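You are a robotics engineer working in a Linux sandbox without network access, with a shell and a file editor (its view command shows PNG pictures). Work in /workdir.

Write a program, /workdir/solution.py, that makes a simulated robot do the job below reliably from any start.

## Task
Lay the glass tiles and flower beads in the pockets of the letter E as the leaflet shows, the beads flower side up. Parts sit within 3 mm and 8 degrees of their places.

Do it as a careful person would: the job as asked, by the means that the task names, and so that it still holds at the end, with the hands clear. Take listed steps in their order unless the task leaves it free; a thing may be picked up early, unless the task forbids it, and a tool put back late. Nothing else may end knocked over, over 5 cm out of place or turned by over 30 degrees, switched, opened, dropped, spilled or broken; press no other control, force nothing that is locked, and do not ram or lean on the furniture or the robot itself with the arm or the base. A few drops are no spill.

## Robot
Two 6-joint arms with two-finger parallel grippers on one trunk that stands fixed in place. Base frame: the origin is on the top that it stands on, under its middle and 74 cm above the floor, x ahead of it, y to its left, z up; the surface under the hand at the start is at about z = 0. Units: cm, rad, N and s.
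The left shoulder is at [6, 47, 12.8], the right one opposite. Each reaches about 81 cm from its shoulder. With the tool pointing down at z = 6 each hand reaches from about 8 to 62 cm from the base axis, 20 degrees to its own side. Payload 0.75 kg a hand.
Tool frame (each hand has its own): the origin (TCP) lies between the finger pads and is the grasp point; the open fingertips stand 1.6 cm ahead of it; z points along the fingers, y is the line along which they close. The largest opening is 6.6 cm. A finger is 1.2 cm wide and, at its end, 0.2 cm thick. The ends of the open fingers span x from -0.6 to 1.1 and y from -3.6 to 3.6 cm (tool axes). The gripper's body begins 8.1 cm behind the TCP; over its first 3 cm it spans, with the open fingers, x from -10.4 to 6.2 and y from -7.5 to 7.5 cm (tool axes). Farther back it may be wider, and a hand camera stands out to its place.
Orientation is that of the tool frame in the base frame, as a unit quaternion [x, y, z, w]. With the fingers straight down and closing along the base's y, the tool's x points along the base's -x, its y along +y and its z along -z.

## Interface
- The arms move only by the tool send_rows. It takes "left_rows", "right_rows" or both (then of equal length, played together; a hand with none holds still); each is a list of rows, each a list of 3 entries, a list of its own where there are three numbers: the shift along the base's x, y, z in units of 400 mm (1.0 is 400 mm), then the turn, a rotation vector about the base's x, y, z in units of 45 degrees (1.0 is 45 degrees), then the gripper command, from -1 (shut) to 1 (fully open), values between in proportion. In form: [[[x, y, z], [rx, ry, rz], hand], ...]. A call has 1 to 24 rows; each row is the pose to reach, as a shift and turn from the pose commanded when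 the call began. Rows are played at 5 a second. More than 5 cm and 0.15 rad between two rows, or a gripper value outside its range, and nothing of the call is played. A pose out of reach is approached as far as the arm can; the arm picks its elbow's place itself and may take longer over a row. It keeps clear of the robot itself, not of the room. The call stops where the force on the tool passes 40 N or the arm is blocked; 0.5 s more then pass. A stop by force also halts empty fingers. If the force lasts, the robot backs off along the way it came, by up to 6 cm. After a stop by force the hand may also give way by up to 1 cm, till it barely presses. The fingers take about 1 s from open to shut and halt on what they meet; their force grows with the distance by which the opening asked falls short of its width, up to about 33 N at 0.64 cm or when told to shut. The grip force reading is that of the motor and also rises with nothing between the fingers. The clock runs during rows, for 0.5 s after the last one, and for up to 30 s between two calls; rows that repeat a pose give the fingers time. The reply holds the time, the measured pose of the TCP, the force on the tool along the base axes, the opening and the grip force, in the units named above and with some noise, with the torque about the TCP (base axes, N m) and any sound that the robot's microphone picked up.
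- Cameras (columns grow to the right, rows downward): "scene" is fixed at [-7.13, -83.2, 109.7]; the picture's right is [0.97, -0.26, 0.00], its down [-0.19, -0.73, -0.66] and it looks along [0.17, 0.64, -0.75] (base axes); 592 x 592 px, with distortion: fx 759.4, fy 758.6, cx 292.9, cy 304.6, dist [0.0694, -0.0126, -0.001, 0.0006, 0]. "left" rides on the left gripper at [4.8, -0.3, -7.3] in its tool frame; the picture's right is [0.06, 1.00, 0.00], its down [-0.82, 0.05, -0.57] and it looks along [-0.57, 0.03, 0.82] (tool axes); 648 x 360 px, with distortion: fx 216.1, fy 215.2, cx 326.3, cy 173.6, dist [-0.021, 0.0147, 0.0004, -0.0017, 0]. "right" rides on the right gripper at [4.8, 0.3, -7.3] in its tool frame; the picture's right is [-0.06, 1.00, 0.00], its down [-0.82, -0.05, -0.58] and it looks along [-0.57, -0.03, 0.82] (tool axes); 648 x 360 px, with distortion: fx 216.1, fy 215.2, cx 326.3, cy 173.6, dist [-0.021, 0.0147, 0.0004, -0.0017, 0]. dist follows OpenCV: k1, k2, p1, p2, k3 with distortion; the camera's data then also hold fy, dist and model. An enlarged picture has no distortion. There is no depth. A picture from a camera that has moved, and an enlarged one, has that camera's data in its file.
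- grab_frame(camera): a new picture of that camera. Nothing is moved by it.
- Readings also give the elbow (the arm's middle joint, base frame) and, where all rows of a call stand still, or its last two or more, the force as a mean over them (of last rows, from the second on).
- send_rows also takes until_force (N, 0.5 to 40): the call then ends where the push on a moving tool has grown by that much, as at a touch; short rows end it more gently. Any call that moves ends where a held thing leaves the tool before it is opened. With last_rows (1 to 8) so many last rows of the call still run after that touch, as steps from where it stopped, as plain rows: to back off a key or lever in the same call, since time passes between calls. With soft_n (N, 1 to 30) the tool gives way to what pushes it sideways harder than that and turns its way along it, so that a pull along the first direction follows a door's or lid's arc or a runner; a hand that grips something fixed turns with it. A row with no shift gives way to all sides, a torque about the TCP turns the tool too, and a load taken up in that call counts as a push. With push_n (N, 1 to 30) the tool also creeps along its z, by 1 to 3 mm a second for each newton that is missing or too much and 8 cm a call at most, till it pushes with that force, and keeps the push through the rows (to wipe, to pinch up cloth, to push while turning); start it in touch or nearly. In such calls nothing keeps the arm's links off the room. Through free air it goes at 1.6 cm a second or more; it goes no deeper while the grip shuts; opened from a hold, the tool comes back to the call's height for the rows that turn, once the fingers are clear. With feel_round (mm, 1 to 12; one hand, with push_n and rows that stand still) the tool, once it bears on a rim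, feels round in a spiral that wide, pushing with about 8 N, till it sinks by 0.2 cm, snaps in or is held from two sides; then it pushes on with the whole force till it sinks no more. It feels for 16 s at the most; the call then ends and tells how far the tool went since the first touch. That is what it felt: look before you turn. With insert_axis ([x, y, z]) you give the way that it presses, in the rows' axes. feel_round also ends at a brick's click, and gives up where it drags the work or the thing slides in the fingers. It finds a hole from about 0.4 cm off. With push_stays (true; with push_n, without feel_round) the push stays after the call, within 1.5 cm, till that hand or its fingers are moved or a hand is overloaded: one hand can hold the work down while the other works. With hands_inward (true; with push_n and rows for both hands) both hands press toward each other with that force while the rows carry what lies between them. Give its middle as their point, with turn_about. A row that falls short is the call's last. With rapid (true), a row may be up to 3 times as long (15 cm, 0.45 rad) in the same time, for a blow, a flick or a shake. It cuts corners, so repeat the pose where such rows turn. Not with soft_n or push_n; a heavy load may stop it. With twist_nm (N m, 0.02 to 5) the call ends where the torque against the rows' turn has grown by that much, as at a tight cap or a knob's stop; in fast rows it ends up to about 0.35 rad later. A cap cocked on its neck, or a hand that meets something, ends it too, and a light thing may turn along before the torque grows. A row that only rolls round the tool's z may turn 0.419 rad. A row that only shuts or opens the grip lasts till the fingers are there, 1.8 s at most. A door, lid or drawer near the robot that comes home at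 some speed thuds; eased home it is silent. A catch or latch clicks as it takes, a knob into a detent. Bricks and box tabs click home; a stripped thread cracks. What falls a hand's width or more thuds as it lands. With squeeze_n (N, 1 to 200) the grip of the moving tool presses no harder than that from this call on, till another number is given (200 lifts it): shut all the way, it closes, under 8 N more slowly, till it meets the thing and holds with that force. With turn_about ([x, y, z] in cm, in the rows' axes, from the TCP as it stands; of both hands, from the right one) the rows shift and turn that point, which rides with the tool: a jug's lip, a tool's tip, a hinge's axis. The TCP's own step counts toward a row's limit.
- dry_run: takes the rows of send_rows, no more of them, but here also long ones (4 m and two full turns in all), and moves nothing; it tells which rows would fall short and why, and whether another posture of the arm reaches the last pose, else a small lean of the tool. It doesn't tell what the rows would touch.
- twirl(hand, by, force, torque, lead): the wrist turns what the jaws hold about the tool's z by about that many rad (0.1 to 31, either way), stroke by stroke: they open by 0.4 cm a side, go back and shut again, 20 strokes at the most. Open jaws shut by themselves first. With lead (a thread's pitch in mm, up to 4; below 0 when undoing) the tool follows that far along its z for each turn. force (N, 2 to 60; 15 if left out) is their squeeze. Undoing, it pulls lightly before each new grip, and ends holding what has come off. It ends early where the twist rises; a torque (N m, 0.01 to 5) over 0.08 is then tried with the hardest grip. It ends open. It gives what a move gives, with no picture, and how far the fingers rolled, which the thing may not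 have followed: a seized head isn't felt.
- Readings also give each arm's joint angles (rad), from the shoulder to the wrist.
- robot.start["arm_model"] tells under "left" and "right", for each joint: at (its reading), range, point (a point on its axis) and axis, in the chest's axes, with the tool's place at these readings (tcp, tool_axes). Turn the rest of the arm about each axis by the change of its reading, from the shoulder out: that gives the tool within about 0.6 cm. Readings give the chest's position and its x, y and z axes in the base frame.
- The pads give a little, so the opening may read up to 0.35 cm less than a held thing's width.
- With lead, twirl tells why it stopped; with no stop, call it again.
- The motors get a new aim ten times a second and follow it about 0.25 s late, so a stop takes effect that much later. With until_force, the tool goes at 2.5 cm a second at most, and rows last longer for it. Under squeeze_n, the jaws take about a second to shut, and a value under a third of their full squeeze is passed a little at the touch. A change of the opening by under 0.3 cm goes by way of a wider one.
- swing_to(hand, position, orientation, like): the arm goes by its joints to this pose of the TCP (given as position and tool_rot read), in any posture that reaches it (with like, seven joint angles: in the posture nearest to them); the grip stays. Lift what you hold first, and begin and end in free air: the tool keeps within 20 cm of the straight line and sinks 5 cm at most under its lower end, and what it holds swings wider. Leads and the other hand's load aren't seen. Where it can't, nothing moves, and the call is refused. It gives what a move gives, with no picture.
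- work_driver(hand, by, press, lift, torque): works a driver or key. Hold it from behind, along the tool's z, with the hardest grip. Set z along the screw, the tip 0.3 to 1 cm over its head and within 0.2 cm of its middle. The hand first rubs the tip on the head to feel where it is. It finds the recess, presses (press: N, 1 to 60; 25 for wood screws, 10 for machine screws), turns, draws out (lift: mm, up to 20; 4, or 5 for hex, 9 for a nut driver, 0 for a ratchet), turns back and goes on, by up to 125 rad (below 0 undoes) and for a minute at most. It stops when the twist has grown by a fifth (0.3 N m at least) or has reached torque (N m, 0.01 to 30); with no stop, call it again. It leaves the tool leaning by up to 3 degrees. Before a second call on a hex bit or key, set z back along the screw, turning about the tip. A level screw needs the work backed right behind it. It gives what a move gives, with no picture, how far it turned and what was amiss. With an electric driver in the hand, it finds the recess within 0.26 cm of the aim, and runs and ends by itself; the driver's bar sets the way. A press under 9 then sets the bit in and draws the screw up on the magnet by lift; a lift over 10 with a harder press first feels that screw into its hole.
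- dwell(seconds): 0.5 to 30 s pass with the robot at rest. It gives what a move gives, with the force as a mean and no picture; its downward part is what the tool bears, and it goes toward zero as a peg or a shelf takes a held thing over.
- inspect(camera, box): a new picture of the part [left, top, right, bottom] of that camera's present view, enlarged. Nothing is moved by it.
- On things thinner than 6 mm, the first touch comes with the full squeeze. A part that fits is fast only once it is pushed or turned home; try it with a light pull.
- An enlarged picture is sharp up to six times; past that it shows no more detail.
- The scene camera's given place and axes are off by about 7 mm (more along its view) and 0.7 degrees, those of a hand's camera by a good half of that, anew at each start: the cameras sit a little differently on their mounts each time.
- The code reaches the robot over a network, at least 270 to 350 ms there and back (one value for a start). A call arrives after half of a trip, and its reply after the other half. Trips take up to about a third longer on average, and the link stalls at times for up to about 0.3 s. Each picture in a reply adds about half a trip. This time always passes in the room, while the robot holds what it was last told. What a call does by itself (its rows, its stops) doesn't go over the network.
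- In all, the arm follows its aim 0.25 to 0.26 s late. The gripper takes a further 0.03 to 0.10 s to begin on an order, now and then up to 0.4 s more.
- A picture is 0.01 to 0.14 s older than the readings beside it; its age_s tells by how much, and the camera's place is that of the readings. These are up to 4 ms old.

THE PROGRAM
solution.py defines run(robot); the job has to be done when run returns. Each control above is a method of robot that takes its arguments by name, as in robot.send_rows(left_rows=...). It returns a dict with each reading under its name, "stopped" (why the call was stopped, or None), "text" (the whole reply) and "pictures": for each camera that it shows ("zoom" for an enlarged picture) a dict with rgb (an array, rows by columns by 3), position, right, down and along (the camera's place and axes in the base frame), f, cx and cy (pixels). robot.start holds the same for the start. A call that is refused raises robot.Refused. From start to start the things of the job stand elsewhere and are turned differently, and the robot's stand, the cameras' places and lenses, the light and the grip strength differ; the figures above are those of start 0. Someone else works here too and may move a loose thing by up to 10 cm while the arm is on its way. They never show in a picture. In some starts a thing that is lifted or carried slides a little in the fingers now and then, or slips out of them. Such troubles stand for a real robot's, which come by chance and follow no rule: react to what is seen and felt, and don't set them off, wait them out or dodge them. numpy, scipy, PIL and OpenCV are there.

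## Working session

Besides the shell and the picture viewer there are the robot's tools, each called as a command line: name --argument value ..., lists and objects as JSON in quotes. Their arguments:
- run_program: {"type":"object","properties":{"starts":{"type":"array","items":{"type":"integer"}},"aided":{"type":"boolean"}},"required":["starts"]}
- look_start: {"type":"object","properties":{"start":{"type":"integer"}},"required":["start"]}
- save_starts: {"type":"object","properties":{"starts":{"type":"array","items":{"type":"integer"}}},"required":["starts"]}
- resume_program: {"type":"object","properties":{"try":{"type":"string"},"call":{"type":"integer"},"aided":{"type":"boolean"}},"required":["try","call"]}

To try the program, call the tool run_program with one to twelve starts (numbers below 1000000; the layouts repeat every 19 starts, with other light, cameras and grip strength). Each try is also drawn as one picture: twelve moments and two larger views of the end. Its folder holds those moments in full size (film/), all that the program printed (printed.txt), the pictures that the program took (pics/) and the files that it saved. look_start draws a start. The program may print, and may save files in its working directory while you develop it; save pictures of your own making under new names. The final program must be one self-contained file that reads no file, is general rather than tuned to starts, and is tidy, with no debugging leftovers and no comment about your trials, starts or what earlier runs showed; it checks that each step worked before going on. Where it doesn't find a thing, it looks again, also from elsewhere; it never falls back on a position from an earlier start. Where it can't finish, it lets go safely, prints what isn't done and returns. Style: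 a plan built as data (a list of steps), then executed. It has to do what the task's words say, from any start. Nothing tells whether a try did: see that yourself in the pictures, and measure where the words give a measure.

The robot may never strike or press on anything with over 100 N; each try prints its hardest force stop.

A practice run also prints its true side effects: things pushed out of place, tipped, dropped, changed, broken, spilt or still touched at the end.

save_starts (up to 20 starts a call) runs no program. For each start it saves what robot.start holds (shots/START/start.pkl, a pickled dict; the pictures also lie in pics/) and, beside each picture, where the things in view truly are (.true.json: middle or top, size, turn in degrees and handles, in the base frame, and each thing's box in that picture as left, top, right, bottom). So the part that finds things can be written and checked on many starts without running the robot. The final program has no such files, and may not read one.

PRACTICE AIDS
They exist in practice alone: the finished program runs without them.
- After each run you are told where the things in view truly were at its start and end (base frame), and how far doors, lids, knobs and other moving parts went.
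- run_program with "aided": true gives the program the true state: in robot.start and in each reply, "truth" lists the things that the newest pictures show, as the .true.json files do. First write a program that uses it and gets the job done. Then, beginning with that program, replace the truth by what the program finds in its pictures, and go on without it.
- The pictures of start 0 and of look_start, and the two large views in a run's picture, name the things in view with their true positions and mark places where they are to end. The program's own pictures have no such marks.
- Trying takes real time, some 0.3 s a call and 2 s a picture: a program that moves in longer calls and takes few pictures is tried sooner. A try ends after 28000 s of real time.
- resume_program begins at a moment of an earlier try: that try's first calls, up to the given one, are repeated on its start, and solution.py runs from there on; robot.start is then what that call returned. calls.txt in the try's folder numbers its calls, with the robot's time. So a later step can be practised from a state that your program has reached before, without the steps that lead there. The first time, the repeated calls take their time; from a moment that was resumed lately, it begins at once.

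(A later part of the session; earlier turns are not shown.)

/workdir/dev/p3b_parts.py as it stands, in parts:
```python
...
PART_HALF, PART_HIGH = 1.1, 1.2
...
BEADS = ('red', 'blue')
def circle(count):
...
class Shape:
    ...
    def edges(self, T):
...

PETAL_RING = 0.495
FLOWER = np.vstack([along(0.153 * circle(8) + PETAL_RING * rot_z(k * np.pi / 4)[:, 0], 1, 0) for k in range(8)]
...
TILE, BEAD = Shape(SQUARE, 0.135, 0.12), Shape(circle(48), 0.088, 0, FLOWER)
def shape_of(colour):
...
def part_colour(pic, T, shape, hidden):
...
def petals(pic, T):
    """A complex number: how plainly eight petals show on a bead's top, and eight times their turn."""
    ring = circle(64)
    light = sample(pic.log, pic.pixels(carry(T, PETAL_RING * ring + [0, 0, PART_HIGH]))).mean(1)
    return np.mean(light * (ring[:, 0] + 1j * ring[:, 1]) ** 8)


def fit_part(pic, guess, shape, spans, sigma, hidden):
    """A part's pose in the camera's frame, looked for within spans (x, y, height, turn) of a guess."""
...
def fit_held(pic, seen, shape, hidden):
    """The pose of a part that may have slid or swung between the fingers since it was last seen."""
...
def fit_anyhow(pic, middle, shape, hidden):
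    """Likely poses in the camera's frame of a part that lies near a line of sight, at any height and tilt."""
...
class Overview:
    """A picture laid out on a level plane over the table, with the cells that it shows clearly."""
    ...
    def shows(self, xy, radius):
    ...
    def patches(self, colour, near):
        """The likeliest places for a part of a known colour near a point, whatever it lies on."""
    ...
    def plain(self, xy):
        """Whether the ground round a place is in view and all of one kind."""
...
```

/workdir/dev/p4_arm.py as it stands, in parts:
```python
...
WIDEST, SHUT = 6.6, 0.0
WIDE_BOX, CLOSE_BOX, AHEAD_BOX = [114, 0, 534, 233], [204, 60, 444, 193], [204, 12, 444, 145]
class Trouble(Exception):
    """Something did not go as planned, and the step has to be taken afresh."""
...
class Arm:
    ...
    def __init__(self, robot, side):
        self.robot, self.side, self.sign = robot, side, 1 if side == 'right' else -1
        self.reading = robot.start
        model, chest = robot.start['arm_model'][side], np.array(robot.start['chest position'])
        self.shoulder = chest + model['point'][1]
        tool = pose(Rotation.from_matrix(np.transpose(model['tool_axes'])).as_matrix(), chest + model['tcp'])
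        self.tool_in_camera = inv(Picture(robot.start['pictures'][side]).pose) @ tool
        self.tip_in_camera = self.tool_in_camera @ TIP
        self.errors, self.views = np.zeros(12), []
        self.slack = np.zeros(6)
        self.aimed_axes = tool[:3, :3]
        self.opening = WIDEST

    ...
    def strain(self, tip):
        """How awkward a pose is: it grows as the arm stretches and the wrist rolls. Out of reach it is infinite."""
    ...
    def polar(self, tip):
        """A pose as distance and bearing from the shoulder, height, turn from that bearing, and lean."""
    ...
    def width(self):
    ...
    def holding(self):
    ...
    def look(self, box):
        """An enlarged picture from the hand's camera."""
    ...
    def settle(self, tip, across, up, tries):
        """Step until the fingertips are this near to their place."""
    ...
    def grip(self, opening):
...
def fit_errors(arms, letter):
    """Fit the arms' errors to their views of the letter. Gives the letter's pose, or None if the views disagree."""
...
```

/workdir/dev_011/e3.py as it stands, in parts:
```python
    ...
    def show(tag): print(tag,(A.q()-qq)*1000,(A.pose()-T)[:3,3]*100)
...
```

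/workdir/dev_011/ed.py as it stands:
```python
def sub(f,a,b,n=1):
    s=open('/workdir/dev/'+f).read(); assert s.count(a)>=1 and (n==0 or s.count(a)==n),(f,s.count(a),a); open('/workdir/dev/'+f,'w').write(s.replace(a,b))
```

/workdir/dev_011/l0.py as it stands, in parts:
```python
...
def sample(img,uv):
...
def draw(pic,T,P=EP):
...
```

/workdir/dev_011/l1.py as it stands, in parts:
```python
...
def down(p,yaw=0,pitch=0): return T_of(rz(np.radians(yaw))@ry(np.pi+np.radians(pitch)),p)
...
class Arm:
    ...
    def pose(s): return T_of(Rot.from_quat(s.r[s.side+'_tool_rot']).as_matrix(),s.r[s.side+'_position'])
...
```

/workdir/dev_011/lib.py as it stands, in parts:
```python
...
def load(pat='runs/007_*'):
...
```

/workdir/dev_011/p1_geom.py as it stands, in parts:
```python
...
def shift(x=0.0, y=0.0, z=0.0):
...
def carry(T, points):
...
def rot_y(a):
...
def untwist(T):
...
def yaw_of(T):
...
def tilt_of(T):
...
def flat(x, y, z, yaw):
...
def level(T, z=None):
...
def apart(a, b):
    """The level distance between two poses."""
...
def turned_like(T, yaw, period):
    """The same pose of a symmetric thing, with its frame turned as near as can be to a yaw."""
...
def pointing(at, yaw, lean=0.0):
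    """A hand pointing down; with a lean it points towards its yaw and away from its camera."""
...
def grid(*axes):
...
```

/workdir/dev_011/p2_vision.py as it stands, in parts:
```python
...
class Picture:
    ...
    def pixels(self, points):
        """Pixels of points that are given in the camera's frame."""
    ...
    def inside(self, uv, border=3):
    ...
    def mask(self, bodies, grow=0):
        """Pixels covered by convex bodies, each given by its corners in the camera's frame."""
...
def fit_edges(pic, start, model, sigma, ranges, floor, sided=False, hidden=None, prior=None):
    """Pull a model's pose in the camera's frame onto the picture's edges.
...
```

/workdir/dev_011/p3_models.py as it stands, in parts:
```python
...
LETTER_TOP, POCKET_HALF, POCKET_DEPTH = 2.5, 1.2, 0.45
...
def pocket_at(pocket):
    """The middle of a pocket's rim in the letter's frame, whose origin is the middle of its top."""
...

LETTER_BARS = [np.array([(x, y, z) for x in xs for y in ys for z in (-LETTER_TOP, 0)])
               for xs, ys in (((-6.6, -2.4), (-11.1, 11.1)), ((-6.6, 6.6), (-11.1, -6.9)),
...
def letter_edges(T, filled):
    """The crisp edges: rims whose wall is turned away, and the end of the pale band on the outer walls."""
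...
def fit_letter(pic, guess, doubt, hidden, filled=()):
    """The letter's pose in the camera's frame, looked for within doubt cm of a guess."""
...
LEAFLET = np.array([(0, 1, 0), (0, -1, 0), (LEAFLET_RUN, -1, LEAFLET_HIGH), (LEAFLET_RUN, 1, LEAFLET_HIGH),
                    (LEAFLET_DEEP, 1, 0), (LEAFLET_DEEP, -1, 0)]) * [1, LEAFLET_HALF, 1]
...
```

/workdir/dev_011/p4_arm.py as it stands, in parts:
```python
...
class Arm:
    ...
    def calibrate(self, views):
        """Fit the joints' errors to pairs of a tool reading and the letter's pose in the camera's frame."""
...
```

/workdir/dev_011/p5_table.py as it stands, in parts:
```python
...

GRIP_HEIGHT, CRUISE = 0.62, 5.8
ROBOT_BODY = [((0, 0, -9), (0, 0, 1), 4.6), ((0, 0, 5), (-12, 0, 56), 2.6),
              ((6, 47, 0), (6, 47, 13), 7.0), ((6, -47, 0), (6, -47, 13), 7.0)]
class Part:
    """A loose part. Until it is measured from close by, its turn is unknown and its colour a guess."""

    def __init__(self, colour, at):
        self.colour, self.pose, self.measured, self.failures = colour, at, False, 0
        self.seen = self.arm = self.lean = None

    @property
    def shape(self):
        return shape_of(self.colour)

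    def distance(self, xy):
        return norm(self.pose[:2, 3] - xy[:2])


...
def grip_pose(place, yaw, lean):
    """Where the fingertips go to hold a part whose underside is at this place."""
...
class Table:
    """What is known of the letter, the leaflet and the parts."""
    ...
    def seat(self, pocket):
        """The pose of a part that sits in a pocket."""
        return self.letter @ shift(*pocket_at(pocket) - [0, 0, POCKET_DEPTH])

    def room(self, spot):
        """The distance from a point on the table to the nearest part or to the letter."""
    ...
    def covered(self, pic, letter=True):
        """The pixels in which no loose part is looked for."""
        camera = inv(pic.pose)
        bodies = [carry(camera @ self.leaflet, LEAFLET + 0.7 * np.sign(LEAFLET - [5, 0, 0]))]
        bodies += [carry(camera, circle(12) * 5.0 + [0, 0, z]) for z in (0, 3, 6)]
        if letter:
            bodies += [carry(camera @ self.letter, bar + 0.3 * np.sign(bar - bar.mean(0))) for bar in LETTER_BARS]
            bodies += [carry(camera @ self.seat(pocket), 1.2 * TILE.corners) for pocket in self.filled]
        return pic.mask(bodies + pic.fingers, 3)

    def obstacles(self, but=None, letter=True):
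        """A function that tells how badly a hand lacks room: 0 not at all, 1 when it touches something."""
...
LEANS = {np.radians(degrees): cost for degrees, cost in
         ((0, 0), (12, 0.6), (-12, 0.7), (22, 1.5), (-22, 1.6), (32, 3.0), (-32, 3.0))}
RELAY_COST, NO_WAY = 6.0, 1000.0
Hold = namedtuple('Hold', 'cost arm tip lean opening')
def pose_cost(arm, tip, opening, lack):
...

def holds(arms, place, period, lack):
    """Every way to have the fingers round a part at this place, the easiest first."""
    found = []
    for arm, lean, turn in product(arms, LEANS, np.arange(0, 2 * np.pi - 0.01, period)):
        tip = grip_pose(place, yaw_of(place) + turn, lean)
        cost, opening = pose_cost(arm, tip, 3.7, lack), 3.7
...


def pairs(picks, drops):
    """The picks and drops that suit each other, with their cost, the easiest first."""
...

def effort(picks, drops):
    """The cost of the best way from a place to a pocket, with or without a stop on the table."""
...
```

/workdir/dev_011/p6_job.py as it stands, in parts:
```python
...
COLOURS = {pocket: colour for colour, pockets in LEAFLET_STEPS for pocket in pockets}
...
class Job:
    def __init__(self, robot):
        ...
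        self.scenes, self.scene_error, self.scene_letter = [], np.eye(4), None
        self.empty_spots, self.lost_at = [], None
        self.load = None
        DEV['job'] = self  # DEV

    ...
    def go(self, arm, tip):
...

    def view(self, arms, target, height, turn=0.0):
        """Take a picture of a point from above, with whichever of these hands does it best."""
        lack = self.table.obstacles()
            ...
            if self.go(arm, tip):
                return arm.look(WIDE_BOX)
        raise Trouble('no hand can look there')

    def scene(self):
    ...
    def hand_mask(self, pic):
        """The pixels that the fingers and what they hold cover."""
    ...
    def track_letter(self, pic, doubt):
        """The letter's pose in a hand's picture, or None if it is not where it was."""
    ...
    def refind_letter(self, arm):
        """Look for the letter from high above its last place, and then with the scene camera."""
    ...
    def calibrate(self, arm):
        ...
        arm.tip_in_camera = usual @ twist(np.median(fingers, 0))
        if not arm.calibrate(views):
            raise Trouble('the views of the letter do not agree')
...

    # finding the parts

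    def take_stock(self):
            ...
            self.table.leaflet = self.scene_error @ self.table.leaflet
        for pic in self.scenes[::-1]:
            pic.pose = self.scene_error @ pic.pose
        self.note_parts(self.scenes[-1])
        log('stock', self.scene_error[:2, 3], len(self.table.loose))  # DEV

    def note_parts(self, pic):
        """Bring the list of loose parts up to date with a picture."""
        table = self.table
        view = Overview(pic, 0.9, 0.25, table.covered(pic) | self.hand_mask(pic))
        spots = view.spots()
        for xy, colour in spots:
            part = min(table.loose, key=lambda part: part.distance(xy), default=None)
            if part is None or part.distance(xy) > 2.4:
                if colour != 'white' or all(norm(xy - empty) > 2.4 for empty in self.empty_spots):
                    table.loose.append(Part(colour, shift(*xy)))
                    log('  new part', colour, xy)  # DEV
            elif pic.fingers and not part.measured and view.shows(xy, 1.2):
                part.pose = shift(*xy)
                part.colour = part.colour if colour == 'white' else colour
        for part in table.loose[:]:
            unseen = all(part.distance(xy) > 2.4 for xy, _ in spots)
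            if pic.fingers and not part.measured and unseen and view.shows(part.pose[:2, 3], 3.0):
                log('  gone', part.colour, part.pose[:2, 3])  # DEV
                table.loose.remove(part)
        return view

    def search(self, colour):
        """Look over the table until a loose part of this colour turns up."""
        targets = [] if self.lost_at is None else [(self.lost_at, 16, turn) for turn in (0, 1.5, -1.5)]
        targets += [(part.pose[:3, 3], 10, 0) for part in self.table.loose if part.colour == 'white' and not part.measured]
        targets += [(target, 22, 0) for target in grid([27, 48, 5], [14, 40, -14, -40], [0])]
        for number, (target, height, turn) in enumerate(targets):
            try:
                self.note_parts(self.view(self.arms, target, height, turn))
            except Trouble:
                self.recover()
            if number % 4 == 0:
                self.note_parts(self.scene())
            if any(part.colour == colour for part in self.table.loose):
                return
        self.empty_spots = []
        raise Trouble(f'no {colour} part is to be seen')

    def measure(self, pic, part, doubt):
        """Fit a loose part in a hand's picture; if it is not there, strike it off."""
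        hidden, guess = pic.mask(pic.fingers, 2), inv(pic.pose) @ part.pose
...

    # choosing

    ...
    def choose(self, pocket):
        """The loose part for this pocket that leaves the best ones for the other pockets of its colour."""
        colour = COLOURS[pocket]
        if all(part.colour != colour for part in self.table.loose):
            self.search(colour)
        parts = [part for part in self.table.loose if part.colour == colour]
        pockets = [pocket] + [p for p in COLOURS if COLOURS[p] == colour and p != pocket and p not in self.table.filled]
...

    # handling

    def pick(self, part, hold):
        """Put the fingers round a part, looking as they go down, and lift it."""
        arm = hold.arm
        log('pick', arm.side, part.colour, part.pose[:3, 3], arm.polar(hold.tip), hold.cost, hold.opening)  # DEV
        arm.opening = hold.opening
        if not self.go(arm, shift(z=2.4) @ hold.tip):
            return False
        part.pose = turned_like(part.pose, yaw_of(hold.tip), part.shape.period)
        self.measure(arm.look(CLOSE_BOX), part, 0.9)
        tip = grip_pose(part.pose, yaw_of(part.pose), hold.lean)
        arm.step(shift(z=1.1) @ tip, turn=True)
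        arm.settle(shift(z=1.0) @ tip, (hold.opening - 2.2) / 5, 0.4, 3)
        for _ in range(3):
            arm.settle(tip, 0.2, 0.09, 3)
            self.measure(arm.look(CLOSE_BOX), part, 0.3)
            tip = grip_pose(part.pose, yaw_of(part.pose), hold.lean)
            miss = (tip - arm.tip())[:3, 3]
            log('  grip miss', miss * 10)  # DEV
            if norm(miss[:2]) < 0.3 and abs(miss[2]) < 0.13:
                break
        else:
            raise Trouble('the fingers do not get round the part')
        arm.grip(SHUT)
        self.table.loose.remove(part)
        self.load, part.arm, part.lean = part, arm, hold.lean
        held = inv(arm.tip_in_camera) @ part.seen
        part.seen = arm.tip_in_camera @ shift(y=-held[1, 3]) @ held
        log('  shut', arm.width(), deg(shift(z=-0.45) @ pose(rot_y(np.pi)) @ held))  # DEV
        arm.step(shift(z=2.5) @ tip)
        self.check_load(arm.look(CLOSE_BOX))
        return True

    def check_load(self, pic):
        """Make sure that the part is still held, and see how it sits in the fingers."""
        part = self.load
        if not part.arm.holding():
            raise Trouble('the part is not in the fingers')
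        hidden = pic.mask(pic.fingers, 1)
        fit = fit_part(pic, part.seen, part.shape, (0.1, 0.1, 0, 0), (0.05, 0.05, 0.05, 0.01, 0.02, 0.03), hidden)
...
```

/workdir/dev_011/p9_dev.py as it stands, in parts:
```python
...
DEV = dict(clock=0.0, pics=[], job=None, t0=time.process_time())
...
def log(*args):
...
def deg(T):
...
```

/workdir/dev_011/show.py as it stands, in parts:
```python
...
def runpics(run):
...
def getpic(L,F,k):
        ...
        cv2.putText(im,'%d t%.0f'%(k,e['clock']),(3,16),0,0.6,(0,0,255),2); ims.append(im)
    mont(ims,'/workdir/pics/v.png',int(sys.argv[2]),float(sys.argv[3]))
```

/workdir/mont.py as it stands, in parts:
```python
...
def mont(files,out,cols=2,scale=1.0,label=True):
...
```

```bash
cd /workdir && python3 - <<'EOF'
exec(open('dev/ed.py').read())
# ---- table
sub('p5_table.py','''        self.colour, self.pose, self.measured, self.failures = colour, at, False, 0
        self.seen = self.arm = self.lean = None
''','''        self.colour, self.pose, self.measured, self.failures = colour, at, False, 0
        self.seen = None       # its pose in the frame of the camera that measured it last
        self.arm = None        # the arm that holds it
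        self.ready = False     # whether it is held so that it can go straight into its pocket
''')
sub('p5_table.py','''    def distance(self, xy):''','''    @property
    def held(self):
        """Its pose in the tip frame of the hand that holds it."""
        return inv(self.arm.tip_in_camera) @ self.seen

    def distance(self, xy):''')
sub('p5_table.py','''        bodies = [carry(camera @ self.leaflet, LEAFLET + 0.7 * np.sign(LEAFLET - [5, 0, 0]))]
        bodies += [carry(camera, circle(12) * 5.0 + [0, 0, z]) for z in (0, 3, 6)]
''','''        bodies = [carry(camera @ self.leaflet, LEAFLET + np.sign(LEAFLET - [5, 0, 0]) * [0.7, 1.2, 1.2])]
        bodies += [carry(camera, 1.1 * radius * circle(12) + centre)
                   for a, b, radius in ROBOT_BODY for centre in np.linspace(a, b, 24) if centre[2] > -1]
''')
s=open('dev/p5_table.py').read()
a=s.index('def holds('); b=s.index('def pairs(')
s=s[:a]+'''def rated(arm, tip, lean, lack):
    """A hold with its cost, and with the opening that leaves the fingers enough room."""
    cost, opening = pose_cost(arm, tip, ROOMY, lack), ROOMY
    if cost > 1.2 and np.isfinite(arm.strain(tip)):
        cost, opening = min((cost, opening), (pose_cost(arm, tip, NARROW, lack) + 0.6, NARROW))
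    return Hold(cost + LEANS.get(lean, 0) / 2, arm, tip, lean, opening)


def easiest(options):
    return sorted((hold for hold in options if np.isfinite(hold.cost)), key=lambda hold: hold.cost)


def turns(period):
    return np.arange(0, 2 * np.pi - 0.01, period)


def holds(arms, place, period, lack):
    """Every way to have the fingers round a part at this place, the easiest first."""
    return easiest(rated(arm, grip_pose(place, yaw_of(place) + turn, lean), lean, lack)
                   for arm, lean, turn in product(arms, LEANS, turns(period)))


def puts(part, place, lack, tilt=0.0):
    """Every way to have a held part on a place, level or tilted, the easiest first."""
    resting = pose(rot_y(tilt), (0, 0, -carry(pose(rot_y(tilt)), part.shape.corners)[:, 2].min()))
    return easiest(rated(part.arm, place @ flat(0, 0, 0, turn) @ resting @ inv(part.held), None, lack)
                   for turn in turns(part.shape.period))


'''+s[b:]
open('dev/p5_table.py','w').write(s)
sub('p5_table.py','GRIP_HEIGHT, CRUISE = 0.62, 5.8','GRIP_HEIGHT, CRUISE = 0.62, 5.8\nROOMY, NARROW = 3.7, 2.9')

# ---- job
s=open('dev/p6_job.py').read()
def repl(first,nxt,new):
    global s
    a=s.index(first); b=s.index(nxt,a) if nxt else len(s); s=s[:a]+new+s[b:]
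repl("        self.empty_spots, self.lost_at","        DEV['job']",'''        self.empty_spots = []     # where a hand looked for a part in vain
        self.last_place = None    # where a part was that has been moved
        self.lost = None          # the colour of a part that has fallen or sits badly, and about where it is
        self.load = None          # the part that is held
''')
repl("    def view(self","        \"\"\"Take a picture",'''    def view(self, arms, target, height, turn=0.0, box=WIDE_BOX):
''')
s=s.replace('''                return arm.look(WIDE_BOX)
        raise Trouble('no hand can look there')''','''                return arm.look(box)
        raise Trouble('no hand can look there')''')
repl("        if not arm.calibrate(views)","    # finding the parts",'''        arm.views, before = views, self.table.letter
        letter = fit_errors([arm], before)
        if letter is None:
            raise Trouble('the views of the letter do not agree')
        self.table.letter = arm.letter = letter

    def match_hands(self):
        """Make the two arms agree on where the letter is, unless it was moved between their views."""
        if apart(*[arm.letter for arm in self.arms]) < 3:
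            letter = fit_errors(self.arms, self.table.letter)
            self.table.letter = self.table.letter if letter is None else letter
        log('  letter at', deg(self.table.letter))  # DEV

''')
s=s.replace("        arm.views, before = views, self.table.letter\n        letter = fit_errors([arm], before)","        arm.views = views\n        letter = fit_errors([arm], self.table.letter)")
repl("        for pic in self.scenes[::-1]:","        log('stock'",'''        for pic in self.scenes[::-1]:
            pic.pose = self.scene_error @ pic.pose
            self.note_parts(pic)
''')
repl("    def note_parts","    # choosing",'''    def note_parts(self, pic):
        """Bring the list of loose parts up to date with a picture."""
        table = self.table
        view = Overview(pic, 0.9, 0.25, table.covered(pic) | self.hand_mask(pic))
        spots = [(xy, colour) for xy, colour in view.spots() if min(norm(xy - arm.shoulder[:2]) for arm in self.arms) < 72]
        for xy, colour in spots:
            part = min(table.loose, key=lambda part: part.distance(xy), default=None)
            if part is None or part.distance(xy) > 2.4:
                doubtful = colour == 'white' or not pic.fingers
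                if not doubtful or all(norm(xy - empty) > 2.4 for empty in self.empty_spots):
                    table.loose.append(Part(colour, shift(*xy)))
                    log('  new part', colour, xy)  # DEV
            elif pic.fingers and not part.measured and view.shows(xy, 1.2):
                part.pose = shift(*xy)
                part.colour = part.colour if colour == 'white' else colour
        for part in table.loose[:]:
            unseen = all(part.distance(xy) > 2.4 for xy, _ in spots)
            if pic.fingers and not part.measured and unseen and view.shows(part.pose[:2, 3], 3.0):
                self.strike_off(part)

    def strike_off(self, part):
        log('  gone', part.colour, part.pose[:2, 3])  # DEV
        self.table.loose.remove(part)
        self.empty_spots.append(part.pose[:2, 3])

    def promising(self, colour):
        return [part for part in self.table.loose if part.colour == colour and part.failures < 2]

    def search(self, colour):
        """Look over the table until a loose part of this colour turns up."""
        targets = [(self.last_place, 16, turn) for turn in (0, 1.5, -1.5) if self.last_place is not None]
        targets += [(target, 22, 0) for target in grid([27, 48, 5], [14, 40, -14, -40], [0])]
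        targets += [(part.pose[:3, 3], 10, 0) for part in self.table.loose if not part.measured]
        self.last_place = None
        for number, (target, height, turn) in enumerate(targets):
            log('NOTE search', colour, target)  # DEV
            try:
                self.note_parts(self.view(self.arms, target, height, turn))
            except Trouble:
                self.recover()
            if number % 4 == 0 and not self.promising(colour):
                self.note_parts(self.scene())
            if self.promising(colour):
                return
        self.empty_spots = []
        if all(part.colour != colour for part in self.table.loose):
            self.lost = colour, self.table.letter[:3, 3]
            raise Trouble(f'no {colour} part is to be seen')

    def measure(self, pic, part, doubt):
        """Fit a loose part in a hand's picture; if it is not there, strike it off."""
        hidden, guess = pic.mask(pic.fingers, 2), inv(pic.pose) @ part.pose
        if part.measured:
            spans, shapes = (doubt, doubt, doubt / 2, 0.12), [part.shape]
        else:
            spans, shapes, guess = (1.0, 1.0, 0, np.pi / 4), [TILE, BEAD], guess @ shift(z=0.2)
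        fits = [(fit_part(pic, guess, shape, spans, (0.5, 0.5, 0.3, 0.015, 0.015, 0.1), hidden), shape) for shape in shapes]
        fit, shape = max(fits, key=lambda pair: pair[0].score)
        colour = part_colour(pic, fit.pose, shape, hidden)
        log('  part', part.colour, colour, np.array([(f.share, f.score) for f, _ in fits]).ravel(), deg(inv(part.pose) @ pic.pose @ fit.pose), 'at', (pic.pose @ fit.pose)[:3, 3], abs(petals(pic, fit.pose)))  # DEV
        if fit.share < 0.45 or not colour or shape is not shape_of(colour):
            self.strike_off(part)
            self.last_place = part.pose[:3, 3]
            self.lost = (part.colour, self.last_place) if part.astray else None
            raise Trouble('the part is not where it was')
        turn = np.angle(petals(pic, fit.pose)) / 8 if shape.round and not part.astray else 0
        part.seen = fit.pose @ flat(0, 0, 0, turn)
        part.pose = pic.pose @ part.seen if part.astray else level(pic.pose @ part.seen)
        expected, part.colour, part.measured = part.colour, colour, True
        if colour != expected:
            raise Trouble('the part has another colour than it seemed to')

    def find_lost(self):
        """Look for the part that has fallen or sits badly. It may lie anyhow, and on the letter too."""
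        (colour, near), table, self.lost = self.lost, self.table, None
        for height, turn in ((10, 0), (20, 1.5)):
            pic = self.view(self.arms, near * [1, 1, 0] + [0, 0, 2.4], height, turn)
            if apart(shift(*near), table.letter) < 20:
                self.track_letter(pic, 1.0)
            known = [carry(inv(pic.pose) @ place, 1.05 * TILE.corners) for place in table.places(colour)]
            view = Overview(pic, 2.4, 0.2, table.covered(pic, letter=False) | pic.mask(known))
            for middle in view.patches(colour, near):
                part = self.examine(colour, middle)
                if part:
                    return part
        self.last_place = near * [1, 1, 0]

    def examine(self, colour, middle):
        """Fit a part of any attitude in two close pictures."""
        shape, pics = shape_of(colour), [self.view(self.arms, middle, 6.5, turn, AHEAD_BOX) for turn in (0.8, -0.8)]
        masks, found = [pic.mask(pic.fingers, 2) for pic in pics], []
        for first, second in ((0, 1), (1, 0)):
            for fit in fit_anyhow(pics[first], inv(pics[first].pose) @ shift(*middle), shape, masks[first]):
                place = pics[first].pose @ fit.pose
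                other = fit_edges(pics[second], inv(pics[second].pose) @ place, shape.edges,
                                  (0.15, 0.15, 0.15, 0.02, 0.02, 0.02), (8, 5, 3, 2), 0.02, hidden=masks[second])
                if part_colour(pics[first], fit.pose, shape, masks[first]) == colour:
                    found.append(((fit.score + other.score) / 2, place))
        score, place = max(found, key=lambda pair: pair[0], default=(0, np.eye(4)))
        log('NOTE examine', colour, middle, score, carry(place, [0, 0, 0.6]), np.degrees([tilt_of(place), yaw_of(place)]))  # DEV
        if score < 0.5 or any(norm((place - other)[:3, 3]) < 0.8 for other in self.table.places(colour)):
            return None
        part = Part(colour, place)
        part.measured = part.astray = True
        self.table.loose = [other for other in self.table.loose if other.measured or other.distance(place[:2, 3]) > 2] + [part]
        return part

''')
repl("        if all(part.colour != colour for part in self.table.loose):\n            self.search","        parts = [part",'''        if not self.promising(colour):
            self.search(colour)
''')
repl("    # handling",None,'''    # handling

    def fetch(self, pocket):
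        """Choose a part for a pocket, look at it closely and pick it up."""
        if self.lost:
            self.find_lost()
        part = next((part for part in self.table.loose if part.astray), None) or self.choose(pocket)
        if part.astray and part.colour == COLOURS[pocket] and self.table.holds(pocket, part.pose):
            self.table.loose.remove(part)
            return self.table.filled.append(pocket)
        part.failures += 1
        ways = self.ways(part, pocket)
        if not part.measured:
            pic = self.view([ways[0][0].arm] if ways else self.arms, part.pose[:3, 3] + [0, 0, 0.6], 8)
            self.note_parts(pic)
            if part not in self.table.loose:
                self.last_place = part.pose[:3, 3]
                return
            self.measure(pic, part, 1.0)
            if part.colour != COLOURS[pocket]:
                return
            ways = self.ways(part, pocket)
        for hold, serves in ways[:8]:
            hold.arm.opening = hold.opening
            if self.go(hold.arm, shift(z=2.4) @ hold.tip):
                self.reach_round(part, hold)
                return self.lift(part, hold.arm, serves and not part.astray)
        raise Trouble('the part is out of reach')

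    def reach_round(self, part, hold):
        """Lower the fingers round a part, looking as they go down. If they rest on something, they are narrowed."""
        arm = hold.arm
        log('pick', arm.side, part.colour, part.pose[:3, 3], arm.polar(hold.tip), hold.cost, hold.opening)  # DEV
        part.pose = turned_like(part.pose, yaw_of(hold.tip), part.shape.period)
        self.measure(arm.look(CLOSE_BOX), part, 0.9)
        tip = grip_pose(part.pose, yaw_of(part.pose), hold.lean)
        arm.step(shift(z=1.1) @ tip, turn=True)
        for opening, leeway in ((hold.opening, 0.13), (NARROW - 0.1, 0.32)):
            arm.opening = opening
            arm.settle(shift(z=1.0) @ tip, (opening - 2.2) / 5, 0.4, 3)
            for _ in range(2):
                arm.settle(tip, 0.2, 0.09, 2)
                self.measure(arm.look(CLOSE_BOX), part, 0.3)
                tip = grip_pose(part.pose, yaw_of(part.pose), hold.lean)
                miss = (arm.tip() - tip)[:3, 3]
                log('  grip miss', miss * 10)  # DEV
                if norm(miss[:2]) < 0.3 and -0.13 < miss[2] < leeway:
                    return
            log('NOTE second descent')  # DEV
        raise Trouble('the fingers do not get round the part')

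    def lift(self, part, arm, ready):
        """Shut the fingers, which squares the part to them, and lift it."""
        arm.grip(SHUT)
        self.table.loose.remove(part)
        self.load, part.arm, part.ready, part.failures = part, arm, ready, 0
        x, _, z = carry(part.held, [0, 0, PART_HIGH / 2])
        part.seen = arm.tip_in_camera @ pose(rot_y(np.pi + part.lean), (x, 0, z)) @ shift(z=-PART_HIGH / 2)
        log('  shut', arm.width(), deg(pose(rot_y(np.pi)) @ part.held))  # DEV
        arm.step(shift(z=2.5) @ arm.tip())
        self.check_load()

    def check_load(self):
        """Make sure that the part is still held, and see how it sits in the fingers."""
        part = self.load
        if not part.arm.holding():
            raise Trouble('the part is not in the fingers')
        pic = part.arm.look(CLOSE_BOX)
        fit = fit_held(pic, part.seen, part.shape, pic.mask(pic.fingers, 1))
        log('  held', pic.width, fit.share, fit.score, deg(inv(part.seen) @ fit.pose))  # DEV
        if fit.share < 0.55:
            part.ready = False
            log('NOTE poor hold')  # DEV
        else:
            part.seen = fit.pose
        log('  grip height', deg(pose(rot_y(np.pi)) @ part.held))  # DEV

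    def carrying_look(self):
        """A wide picture from the carrying hand. If the part has slid in the fingers, it is measured afresh."""
        part, arm = self.load, self.load.arm
        pic = arm.look(WIDE_BOX)
        fit = fit_edges(pic, part.seen, part.shape.sunk.details, (0.2, 0.1, 0.005, 0.005, 0.005, 0.03), (3, 2, 2), 0.02,
                        hidden=pic.mask(pic.fingers, 1))
        log('  still', pic.width, fit.share, fit.score, deg(inv(part.seen) @ fit.pose))  # DEV
        if not arm.holding() or fit.share < 0.65 or norm((fit.pose - part.seen)[:3, 3]) > 0.05:
            self.check_load()
        return pic

    def bringing(self, place, height, turn=True):
        """The tip pose that brings the held part to a height over a place."""
        held = self.load.held
        axes = place if turn else self.load.arm.tip() @ held
        return pose(axes[:3, :3], place[:3, 3] + [0, 0, height]) @ inv(held)

    def sight_pocket(self, pocket, doubt):
        """The pose of a pocket's seat as the carrying hand sees it, and the held part's pose in that seat's frame."""
        part, arm = self.load, self.load.arm
        pic = self.carrying_look()
        letter = self.track_letter(pic, doubt)
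        if letter is None:
            self.refind_letter(arm)
            raise Trouble('the letter had been moved')
        seat = turned_like(pic.pose @ letter @ seat_in_letter(pocket), yaw_of(pic.pose @ part.seen), part.shape.period)
        miss = untwist(inv(seat) @ pic.pose @ part.seen)
        log('  MISS', miss * [10, 10, 10, 57.3, 57.3, 57.3], arm.reading[arm.side + '_ft_force'])  # DEV
        return seat, miss

    def insert(self, pocket):
        """Carry the held part over its pocket, line it up by sight, set it in and let go."""
        part, arm, lack = self.load, self.load.arm, self.table.obstacles(letter=False)
        options = puts(part, self.table.seat(pocket), lack)[:4]
        put = next((put for put in options if self.go(arm, shift(z=2.2) @ put.tip)), None)
        lean, lowered = part.lean, 0
        if put: log('drop', pocket, arm.polar(put.tip), put.cost, put.opening)  # DEV
        for attempt in range(16 if put else 0):
            seat, miss = self.sight_pocket(pocket, 0.5 if attempt else 4)
            off, height, askew = np.abs(miss[:2]).max(), miss[2], norm(miss[3:])
            if not part.ready:
                return
            if lowered and height < 0.3 and off < 0.17 and askew < 0.16:
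                if height > 0.1:
                    arm.step(self.bringing(seat, -0.03, turn=False), touching=True)
                self.release(put.opening)
                self.table.filled.append(pocket)
                return self.confirm(pocket, arm.look(WIDE_BOX))
            if abs(part.lean - lean) > 0.1:
                raise Trouble('the part has swung in the fingers')
            aligned = off < (0.105 if attempt < 8 else 0.14) and askew < 0.05 and height < 1.1
            lowered = lowered + 1 if aligned and lowered < 2 else 0
            if lowered:
                arm.step(self.bringing(seat, 0.22 - 0.12 * lowered, turn=False), touching=True)
            elif askew > 0.05 or off > 0.45 or height > 2:
                arm.step(self.bringing(seat, 1.45), turn=True)
            else:
                arm.step(self.bringing(seat, 0.75, turn=False))
        part.ready = False
        raise Trouble('the part does not go into its pocket')

    def release(self, opening):
        arm, self.load = self.load.arm, None
        arm.grip(opening)
        arm.step(shift(z=2.4) @ arm.tip())

    def set_down(self, pocket=None):
        """Lay the held part on a free piece of the table, from where it goes well into its pocket."""
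        part, arm, table = self.load, self.load.arm, self.table
        lack, ground = table.obstacles(), Overview(self.scenes[-1], 0, 0.25, table.covered(self.scenes[-1]))
        drops, options = self.drops(pocket) if pocket else [], []
        tilt = part.lean - np.clip(part.lean, *LEAN_RANGE)
        spots = [spot for spot in grid(np.arange(10, 45, 3.0), np.arange(-36, 37, 3.0), [0])
                 if lack(pointing(spot + [0, 0, GRIP_HEIGHT], 0), WIDEST) < 0.1 and table.room(spot) > 5.5]
        middle = np.mean([arm.shoulder] + [drop.arm.shoulder for drop in drops[:1]], 0) * [0, 0.45, 0] + [18, 0, 0]
        for spot in sorted(spots, key=lambda spot: norm(spot - middle)):
            place = flat(*spot, yaw_of(table.letter))
            for put in puts(part, place, lack, tilt)[:1] if len(options) < 24 and ground.plain(spot[:2]) else []:
                onward = effort(holds(self.arms, place, part.shape.period, lack), drops) if drops else 0
                options.append((put.cost + onward, spot, put))
        for cost, spot, put in sorted(options, key=lambda option: option[0])[:8]:
            log('set down', spot, cost, arm.polar(put.tip), tilt)  # DEV
            place = put.tip @ part.held
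            above = [shift(z=6) @ put.tip @ shift(x=back) for back in (3, 0)]
            if not any(np.isfinite(arm.strain(tip)) and self.go(arm, tip) for tip in above):
                continue
            self.note_parts(self.carrying_look())
            if table.room(spot) > 4.5 and self.go(arm, self.bringing(place, 1.5)):
                arm.step(self.bringing(place, 0.7), turn=True)
                for height in (0, -0.2):
                    arm.step(self.bringing(place, height, turn=False), touching=True)
                laid = Part(part.colour, level(arm.tip() @ part.held, 0))
                log('  put', (arm.tip() @ part.held)[:3, 3])  # DEV
                table.loose.append(laid)
                return self.release(ROOMY)
        raise Trouble('there is no room to lay the part down')

    # checking

    def seated(self, pic, pockets):
        """Those of these pockets in which a picture shows the right part, lying flat and with any flower up."""
        letter, hidden, good = self.track_letter(pic, 0.5), pic.mask(pic.fingers, 2), []
        for pocket in pockets if letter is not None else []:
            seat, shape = letter @ seat_in_letter(pocket), shape_of(COLOURS[pocket])
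            uv = pic.pixels(carry(seat, shape.corners))
            if not pic.inside(uv).all() or np.mean(sample(hidden, uv)) > 0.3:
                continue
            fit = fit_part(pic, seat, shape.sunk, (0.3, 0.3, 0, 0.12), (0.3, 0.3, 0.002, 0.002, 0.002, 0.1), hidden)
            log('SEATED?', pocket, part_colour(pic, fit.pose, shape, hidden), fit.share, fit.score, deg(inv(seat) @ fit.pose), abs(petals(pic, fit.pose)), np.degrees(np.angle(petals(pic, fit.pose))) / 8)  # DEV
            if (fit.share > 0.6 and np.abs(untwist(inv(seat) @ fit.pose) / [0.17, 0.17, 1, 1, 1, 0.12]).max() < 1
                    and part_colour(pic, fit.pose, shape, hidden) == COLOURS[pocket]
                    and (not shape.round or abs(petals(pic, fit.pose)) > PLAIN_FLOWER)):
                good.append(pocket)
        return good

    def confirm(self, pocket, pic):
        """Check a filled pocket, from other sides if need be. If the part sits badly, the pocket counts as empty again."""
        for turn in (0.8, -0.8, None):
            if self.seated(pic, [pocket]):
                return
            log('NOTE unconfirmed', pocket)  # DEV
            if turn:
                pic = self.view(self.arms, carry(self.table.seat(pocket), [0, 0, PART_HIGH]), 6, turn)
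        self.table.filled.remove(pocket)
        self.lost = COLOURS[pocket], self.table.seat(pocket)[:3, 3]
        raise Trouble('the part does not sit in its pocket')

    # the steps

    def fill(self, pocket):
        """Get the right part into a pocket, by way of the table if one hand cannot do it alone."""
        for _ in range(10):
            if pocket in self.table.filled:
                return
            if not self.load:
                self.fetch(pocket)
            elif self.load.ready and self.load.colour == COLOURS[pocket]:
                self.insert(pocket)
            else:
                self.set_down(pocket)
        raise Trouble('the pocket is still empty')

    def check_letter(self):
        """Look over all the pockets once more, and put right what is not as the leaflet shows."""
        table, good = self.table, []
        for row in (0, 3, 6):
            pic = self.view(self.arms, carry(table.letter, pocket_at((row, 1.5))), 7)
            good += self.seated(pic, [pocket for pocket in table.filled if pocket not in good])
        for pocket in COLOURS:
            if pocket in table.filled and pocket not in good:
                self.confirm(pocket, self.view(self.arms, carry(table.seat(pocket), [0, 0, PART_HIGH]), 6))
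            self.fill(pocket)

    def empty_hands(self):
        if self.load:
            self.set_down()

    def recover(self):
        """After a trouble: note a lost part, and lift the hands clear."""
        if self.load and not self.load.arm.holding():
            self.lost, self.load = (self.load.colour, self.load.arm.tip()[:3, 3]), None
        for arm in self.arms:
            if arm.tip()[2, 3] < CRUISE - 0.5:
                try:
                    arm.step(shift(z=CRUISE - arm.tip()[2, 3]) @ arm.tip())
                except Trouble:
                    pass


# ------------------------------------------------------------------ the plan

Step = namedtuple('Step', 'name action args vital')


def make_plan(job):
    """The steps in their order. Without a vital one, the rest cannot be tried."""
    return ([Step('find the letter and the leaflet', job.get_bearings, (), True)]
            + [Step(f'calibrate the {arm.side} hand', job.calibrate, (arm,), True) for arm in job.arms]
            + [Step('match the two hands', job.match_hands, (), True),
               Step('list the parts', job.take_stock, (), True)]
            + [Step(f'lay a {colour} part in pocket {pocket}', job.fill, (pocket,), False) for pocket, colour in COLOURS.items()]
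            + [Step('check all the pockets', job.check_letter, (), False),
               Step('empty the hands', job.empty_hands, (), False)]
            + [Step(f'draw the {arm.side} hand back', job.park, (arm,), False) for arm in job.arms])


def carry_out(job, step):
    """Take a step, afresh after each trouble. Gives the last trouble if it does not succeed."""
    for _ in range(6):
        try:
            return step.action(*step.args)
        except Trouble as trouble:
            log('TROUBLE', trouble)  # DEV
            last = trouble
            job.recover()
    return last


def run(robot):
    job = Job(robot)
    for step in make_plan(job):
        log('=====', step.name)  # DEV
        trouble = carry_out(job, step)
        if trouble:
            print(f'Could not {step.name}: {trouble}.')
            if step.vital:
                break
    for pocket, colour in COLOURS.items():
        if pocket not in job.table.filled:
            print(f'Not done: the {colour} part for row {pocket[0] + 1}, column {pocket[1] + 1} is not in its pocket.')
''')
open('dev/p6_job.py','w').write(s)
sub('p4_arm.py','self.errors, self.views = np.zeros(12), []','self.errors, self.views, self.letter = np.zeros(12), [], None')
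sub('p3_models.py','''LETTER_BARS = ''','''def seat_in_letter(pocket):
    return shift(*pocket_at(pocket) - [0, 0, POCKET_DEPTH])


LETTER_BARS = ''')
sub('p5_table.py','self.letter @ shift(*pocket_at(pocket) - [0, 0, POCKET_DEPTH])','''self.letter @ seat_in_letter(pocket)

    def holds(self, pocket, place):
        """Whether a part at this place sits in a pocket."""
        offset = inv(self.seat(pocket)) @ place
        return norm(offset[:3, 3]) < 0.3 and tilt_of(offset) < 0.09

    def places(self, colour):
        """The poses of the parts of a colour that are in their pockets or have been measured on the table."""
        return ([self.seat(pocket) for pocket in self.filled if COLOURS[pocket] == colour]
                + [part.pose for part in self.loose if part.colour == colour and part.measured])''')
sub('p5_table.py','''        self.ready = False ''','''        self.astray = False    # whether it has fallen, and may lie tilted or on the letter
        self.ready = False ''')
sub('p5_table.py','''    def distance(self, xy):''','''    @property
    def lean(self):
        """The lean of the holding hand at which it is level."""
        return np.arctan2(-self.held[0, 2], -self.held[2, 2])

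    def distance(self, xy):''')
sub('p5_table.py','RELAY_COST, NO_WAY','LEAN_RANGE = np.radians([-33, 45])\nRELAY_COST, NO_WAY')
sub('p3b_parts.py','PETAL_RING = 0.495','PETAL_RING, PLAIN_FLOWER = 0.495, 0.03')
EOF
grep -h "SEATED" runs/011*/log.txt | grep -E "red|blue" | awk '{print $(NF-1)}' | sort -n | tr '\n' ' '; echo; grep -h -E " part (red|blue) (red|blue)" runs/011*/log.txt | awk '{print $NF}' | sort -n | head -12 | tr '\n' ' '; echo;  grep -h -E " part (green|white|yellow) " runs/011*/log.txt | awk '{print $NF}' | sort -n | tail -5 | tr '\n' ' '; grep -n "covered" dev/p*.py
```

```text
0.02 0.06 0.11 0.12 0.13 0.14 0.14 0.15 0.16 0.16 0.16 0.16 0.16 0.17 0.17 0.17 0.17 0.17 0.17 0.18 0.19 
0.04 0.06 0.06 0.08 0.08 0.08 0.09 0.09 0.10 0.10 0.10 0.10 
41.88] 46.39] 51.45] 51.47] 51.51] dev/p2_vision.py:29:        """Pixels covered by convex bodies, each given by its corners in the camera's frame."""
dev/p5_table.py:81:    def covered(self, pic, letter=True):
dev/p6_job.py:175:        view = Overview(pic, 0.9, 0.25, table.covered(pic) | self.hand_mask(pic))
dev/p6_job.py:252:            view = Overview(pic, 2.4, 0.2, table.covered(pic, letter=False) | pic.mask(known))
dev/p6_job.py:457:        lack, ground = table.obstacles(), Overview(self.scenes[-1], 0, 0.25, table.covered(self.scenes[-1]))
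```

```bash
cd /workdir && python3 - <<'EOF'
exec(open('dev/ed.py').read())
sub('p3b_parts.py','''    light = sample(pic.log, pic.pixels(carry(T, PETAL_RING * ring + [0, 0, PART_HIGH]))).mean(1)
    return np.mean(light * (ring[:, 0] + 1j * ring[:, 1]) ** 8)''','''    light = sample(pic.log, pic.pixels(carry(T, PETAL_RING * ring + [0, 0, PART_HIGH])))[:, 1]
    waves = (ring[:, 0] + 1j * ring[:, 1]) ** np.arange(4, 16)[:, None] @ light / len(ring)
    return waves[4] / (norm(waves) + 0.005)''')
sub('p3b_parts.py','0.495, 0.03','0.495, 0.6')
EOF
cat > dev/s1.py <<'EOF'
exec(open('/workdir/dev/show.py').read().split("if __name__")[0])
exec(open('/workdir/dev/p6_job.py').read())
import re
def deg(T): return untwist(T)*[10,10,10,57.3,57.3,57.3]
rows=[]
def log(*a):
    if a[0]=='SEATED?': rows.append((run,k,a[1]==new,*a[1:]))
for run in sorted(glob.glob('runs/011*')):
    run=run[5:]; L,F=runpics(run); txt=open(f'/workdir/runs/{run}/log.txt').read().splitlines()
    for l in txt:
        if 'SEATED' in l:
            k=int(l.split()[1][1:]); e,pic=getpic(L,F,k); new=e['filled'][-1]
            job=Job.__new__(Job); job.table=Table(); job.table.letter=e['letter']; job.table.filled=e['filled']; job.load=None
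            good=job.seated(pic,e['filled'] if k%3==0 else [new])
            if new not in good: print('BAD',rows[-1] if rows[-1][1]==k else None,run,k)
for own in (True,False):
    R=[r for r in rows if r[2]==own]; print(own,len(R),'share',np.percentile([r[5] for r in R],[0,2,10,50]),'xy',np.percentile([abs(r[7][:2]).max() for r in R],[50,90,98,100]),'yaw',np.percentile([abs(r[7][5]) for r in R],[50,90,98,100]),
      'colour wrong',[(r[0],r[1],r[3],r[4]) for r in R if r[4]!=COLOURS[r[3]]])
    print('  petals',np.sort([r[8] for r in R if COLOURS[r[3]] in BEADS])[:8],'tiles',np.sort([r[8] for r in R if COLOURS[r[3]] not in BEADS])[-5:], 'petal yaw',np.percentile([abs(r[9]) for r in R if COLOURS[r[3]] in BEADS],[50,90,100]))
EOF
python3 dev/s1.py
```

```text
BAD ('011_start12', 56, True, (6, 2), 'green', np.float64(0.4930555555555556), np.float64(0.48601573490595684), array([ 0.54, -0.44, -0.  , -0.  , -0.01,  0.11]), np.float64(0.07117769018251482), np.float64(-8.148400578792021)) 011_start12 56
BAD ('011_start12', 184, True, (0, 3), 'red', np.float64(0.58), np.float64(0.44190922503455604), array([-0.07, -0.2 ,  0.  , -0.  , -0.  ,  0.  ]), np.float64(0.2057454086496374), np.float64(-0.16776658744181527)) 011_start12 184
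BAD ('011_start3', 150, True, (0, 3), 'red', np.float64(0.6190476190476191), np.float64(0.49986859997276856), array([ 0.47, -0.64,  0.  , -0.  ,  0.01, -0.  ]), np.float64(0.35075871754481713), np.float64(-20.457615384384443)) 011_start3 150
BAD ('011_start4', 105, True, (6, 1), 'yellow', np.float64(0.6527777777777778), np.float64(0.5664043043364837), array([ 2.37,  0.52,  0.  , -0.  ,  0.01,  0.12]), np.float64(0.18728205216017552), np.float64(-7.51258618780691)) 011_start4 105
True 90 share [0.49 0.61 0.7  0.83] xy [0.55 0.8  0.97 2.37] yaw [0.13 0.43 0.73 0.92] colour wrong []
  petals [0.21 0.35 0.94 0.95 0.95 0.95 0.96 0.96] tiles [0.23 0.23 0.23 0.32 0.32] petal yaw [ 0.21  0.75 20.46]
False 57 share [0.52 0.63 0.74 0.86] xy [0.56 0.85 0.92 1.01] yaw [0.2  0.64 0.82 0.83] colour wrong []
  petals [0.9  0.92 0.93 0.93 0.93 0.94 0.94] tiles [0.21 0.22 0.26 0.28 0.35] petal yaw [0.2  0.56 0.85]
```

```bash
cd /workdir && cat > dev/s2.py <<'EOF'
exec(open('/workdir/dev/show.py').read().split("if __name__")[0])
ims=[]
for run,k in (('011_start12',56),('011_start12',184),('011_start3',150),('011_start4',105)):
    L,F=runpics(run); e,pic=getpic(L,F,k); p=e['filled'][-1]
    f=fit_letter(pic,inv(pic.pose)@e['letter'],0.5,pic.mask(pic.fingers,3),e['filled'])
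    seat=f.pose@seat_in_letter(p); sh=BEAD if p in ((0,3),) else TILE
    raw=pic.rgb[...,::-1].copy(); im=draw(pic,seat,sh.sunk.edges(seat),r=4); draw(pic,f.pose,letter_edges(f.pose,e['filled']),im,(0,255,0),4)
    u,v=pic.pixels(seat[:3,3]).astype(int); print(f[1:])
    ims+= [x[max(v-60,0):v+70,u-80:u+80] for x in (raw,im)]
mont(ims,'pics/v.png',4,2.4)
EOF
python3 dev/s2.py
```

```text
(170, np.float64(0.9883720930232558), np.float64(0.8282033879317727))
(76, np.float64(0.8837209302325582), np.float64(0.6822730759826823))
(87, np.float64(1.0), np.float64(0.8994162183034665))
(153, np.float64(0.9935064935064936), np.float64(0.8223981941880716))
```

View /workdir/pics/v.png

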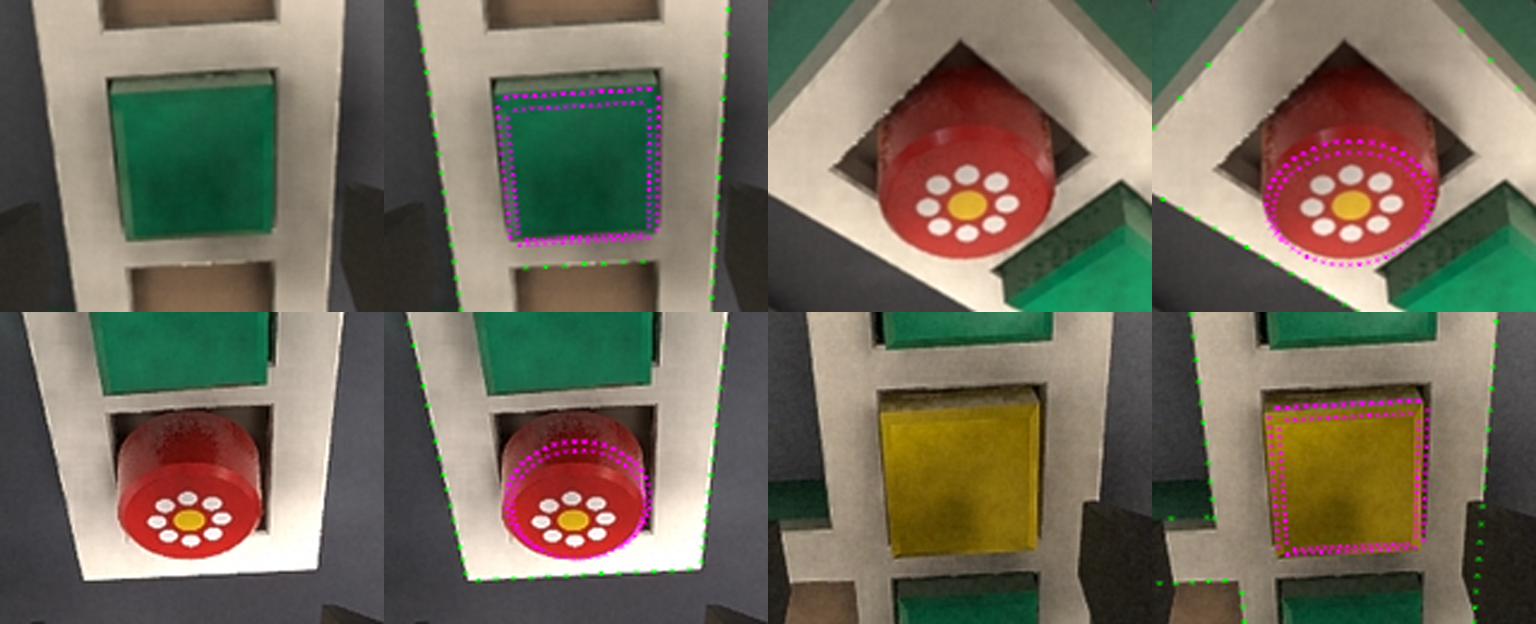

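```bash
cd /workdir && cat > dev/s3.py <<'EOF'
exec(open('/workdir/dev/show.py').read().split("if __name__")[0])
ims=[]
for run,k0 in (('011_start12',181),('011_start3',147)):
    L,F=runpics(run); n=0
    for k in range(k0,len(L)):
        e,pic=getpic(L,F,k)
        if 'tic' not in e: continue
        seat=inv(pic.pose)@e['letter']@seat_in_letter((0,3)); uv=pic.pixels(seat[:3,3])
        if seat[2,3]<3 or not pic.inside(uv,45) or norm(seat[:3,3])>24 or sample(pic.mask(pic.fingers),uv[None])[0]: continue
        if k>k0+3 and k%2: continue
        r=int(2.3*pic.f/seat[2,3]); im=cv2.getRectSubPix(pic.rgb[...,::-1].copy(),(2*r,2*r),tuple(uv)); im=cv2.resize(im,(200,200),interpolation=cv2.INTER_CUBIC)
        cv2.putText(im,f'{run[9:]} {k}',(3,14),0,0.5,(0,255,255)); ims.append(im); n+=1
        if n==8: break
mont(ims,'pics/v.png',8,1)
EOF
python3 dev/s3.py; awk '/lay a red part in pocket \(0, 3\)/,/lay a red part in pocket \(6, 3\)/' runs/011_start3/log.txt | grep -E "held|grip height|MISS|drop|step" | tail -12 | cut -c1-150
```

```text
 506.3 p144   MISS [-1.98  0.31  4.69  0.65  1.43 -0.29] [6.4, 15.1, -0.4]
 508.1 p144    step [1.24 1.37 3.15]  
 508.1 p145   MISS [-1.57  0.25  3.96  0.54  1.26 -0.02] [2.7, 7.7, 0.5]
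 509.9 p145    step [-0.33 -0.86 -4.1 ]  
 509.9 p146   MISS [ 0.47 -1.23 11.8   0.37  0.76  0.03] [-3.6, -7.5, -2.0]
 511.8 p146    step [-0.09  0.35 -0.15]  
 511.8 p147   MISS [-0.71 -0.88  7.34  0.5   1.    0.02] [5.4, 11.1, 0.9]
 513.6 p147    step [ 0.02 -0.44 -4.25]  touch
 513.6 p149   held 1.95 0.62 0.51 [-0.52 -0.08 -0.2  -0.11  1.3  -0.  ] 0.64 0.54 [-1.55  0.28  0.47  0.03  1.87  0.  ]
 513.6 p149   grip height [-2.43 -0.12 -6.86  0.41 22.39 -0.44]
 513.6 p149   MISS [-0.74 -1.1   2.31  0.09  1.42  0.16] [5.4, 10.6, 5.6]
 518.4 p149    step [-1.15 -1.49 -4.69]  
```

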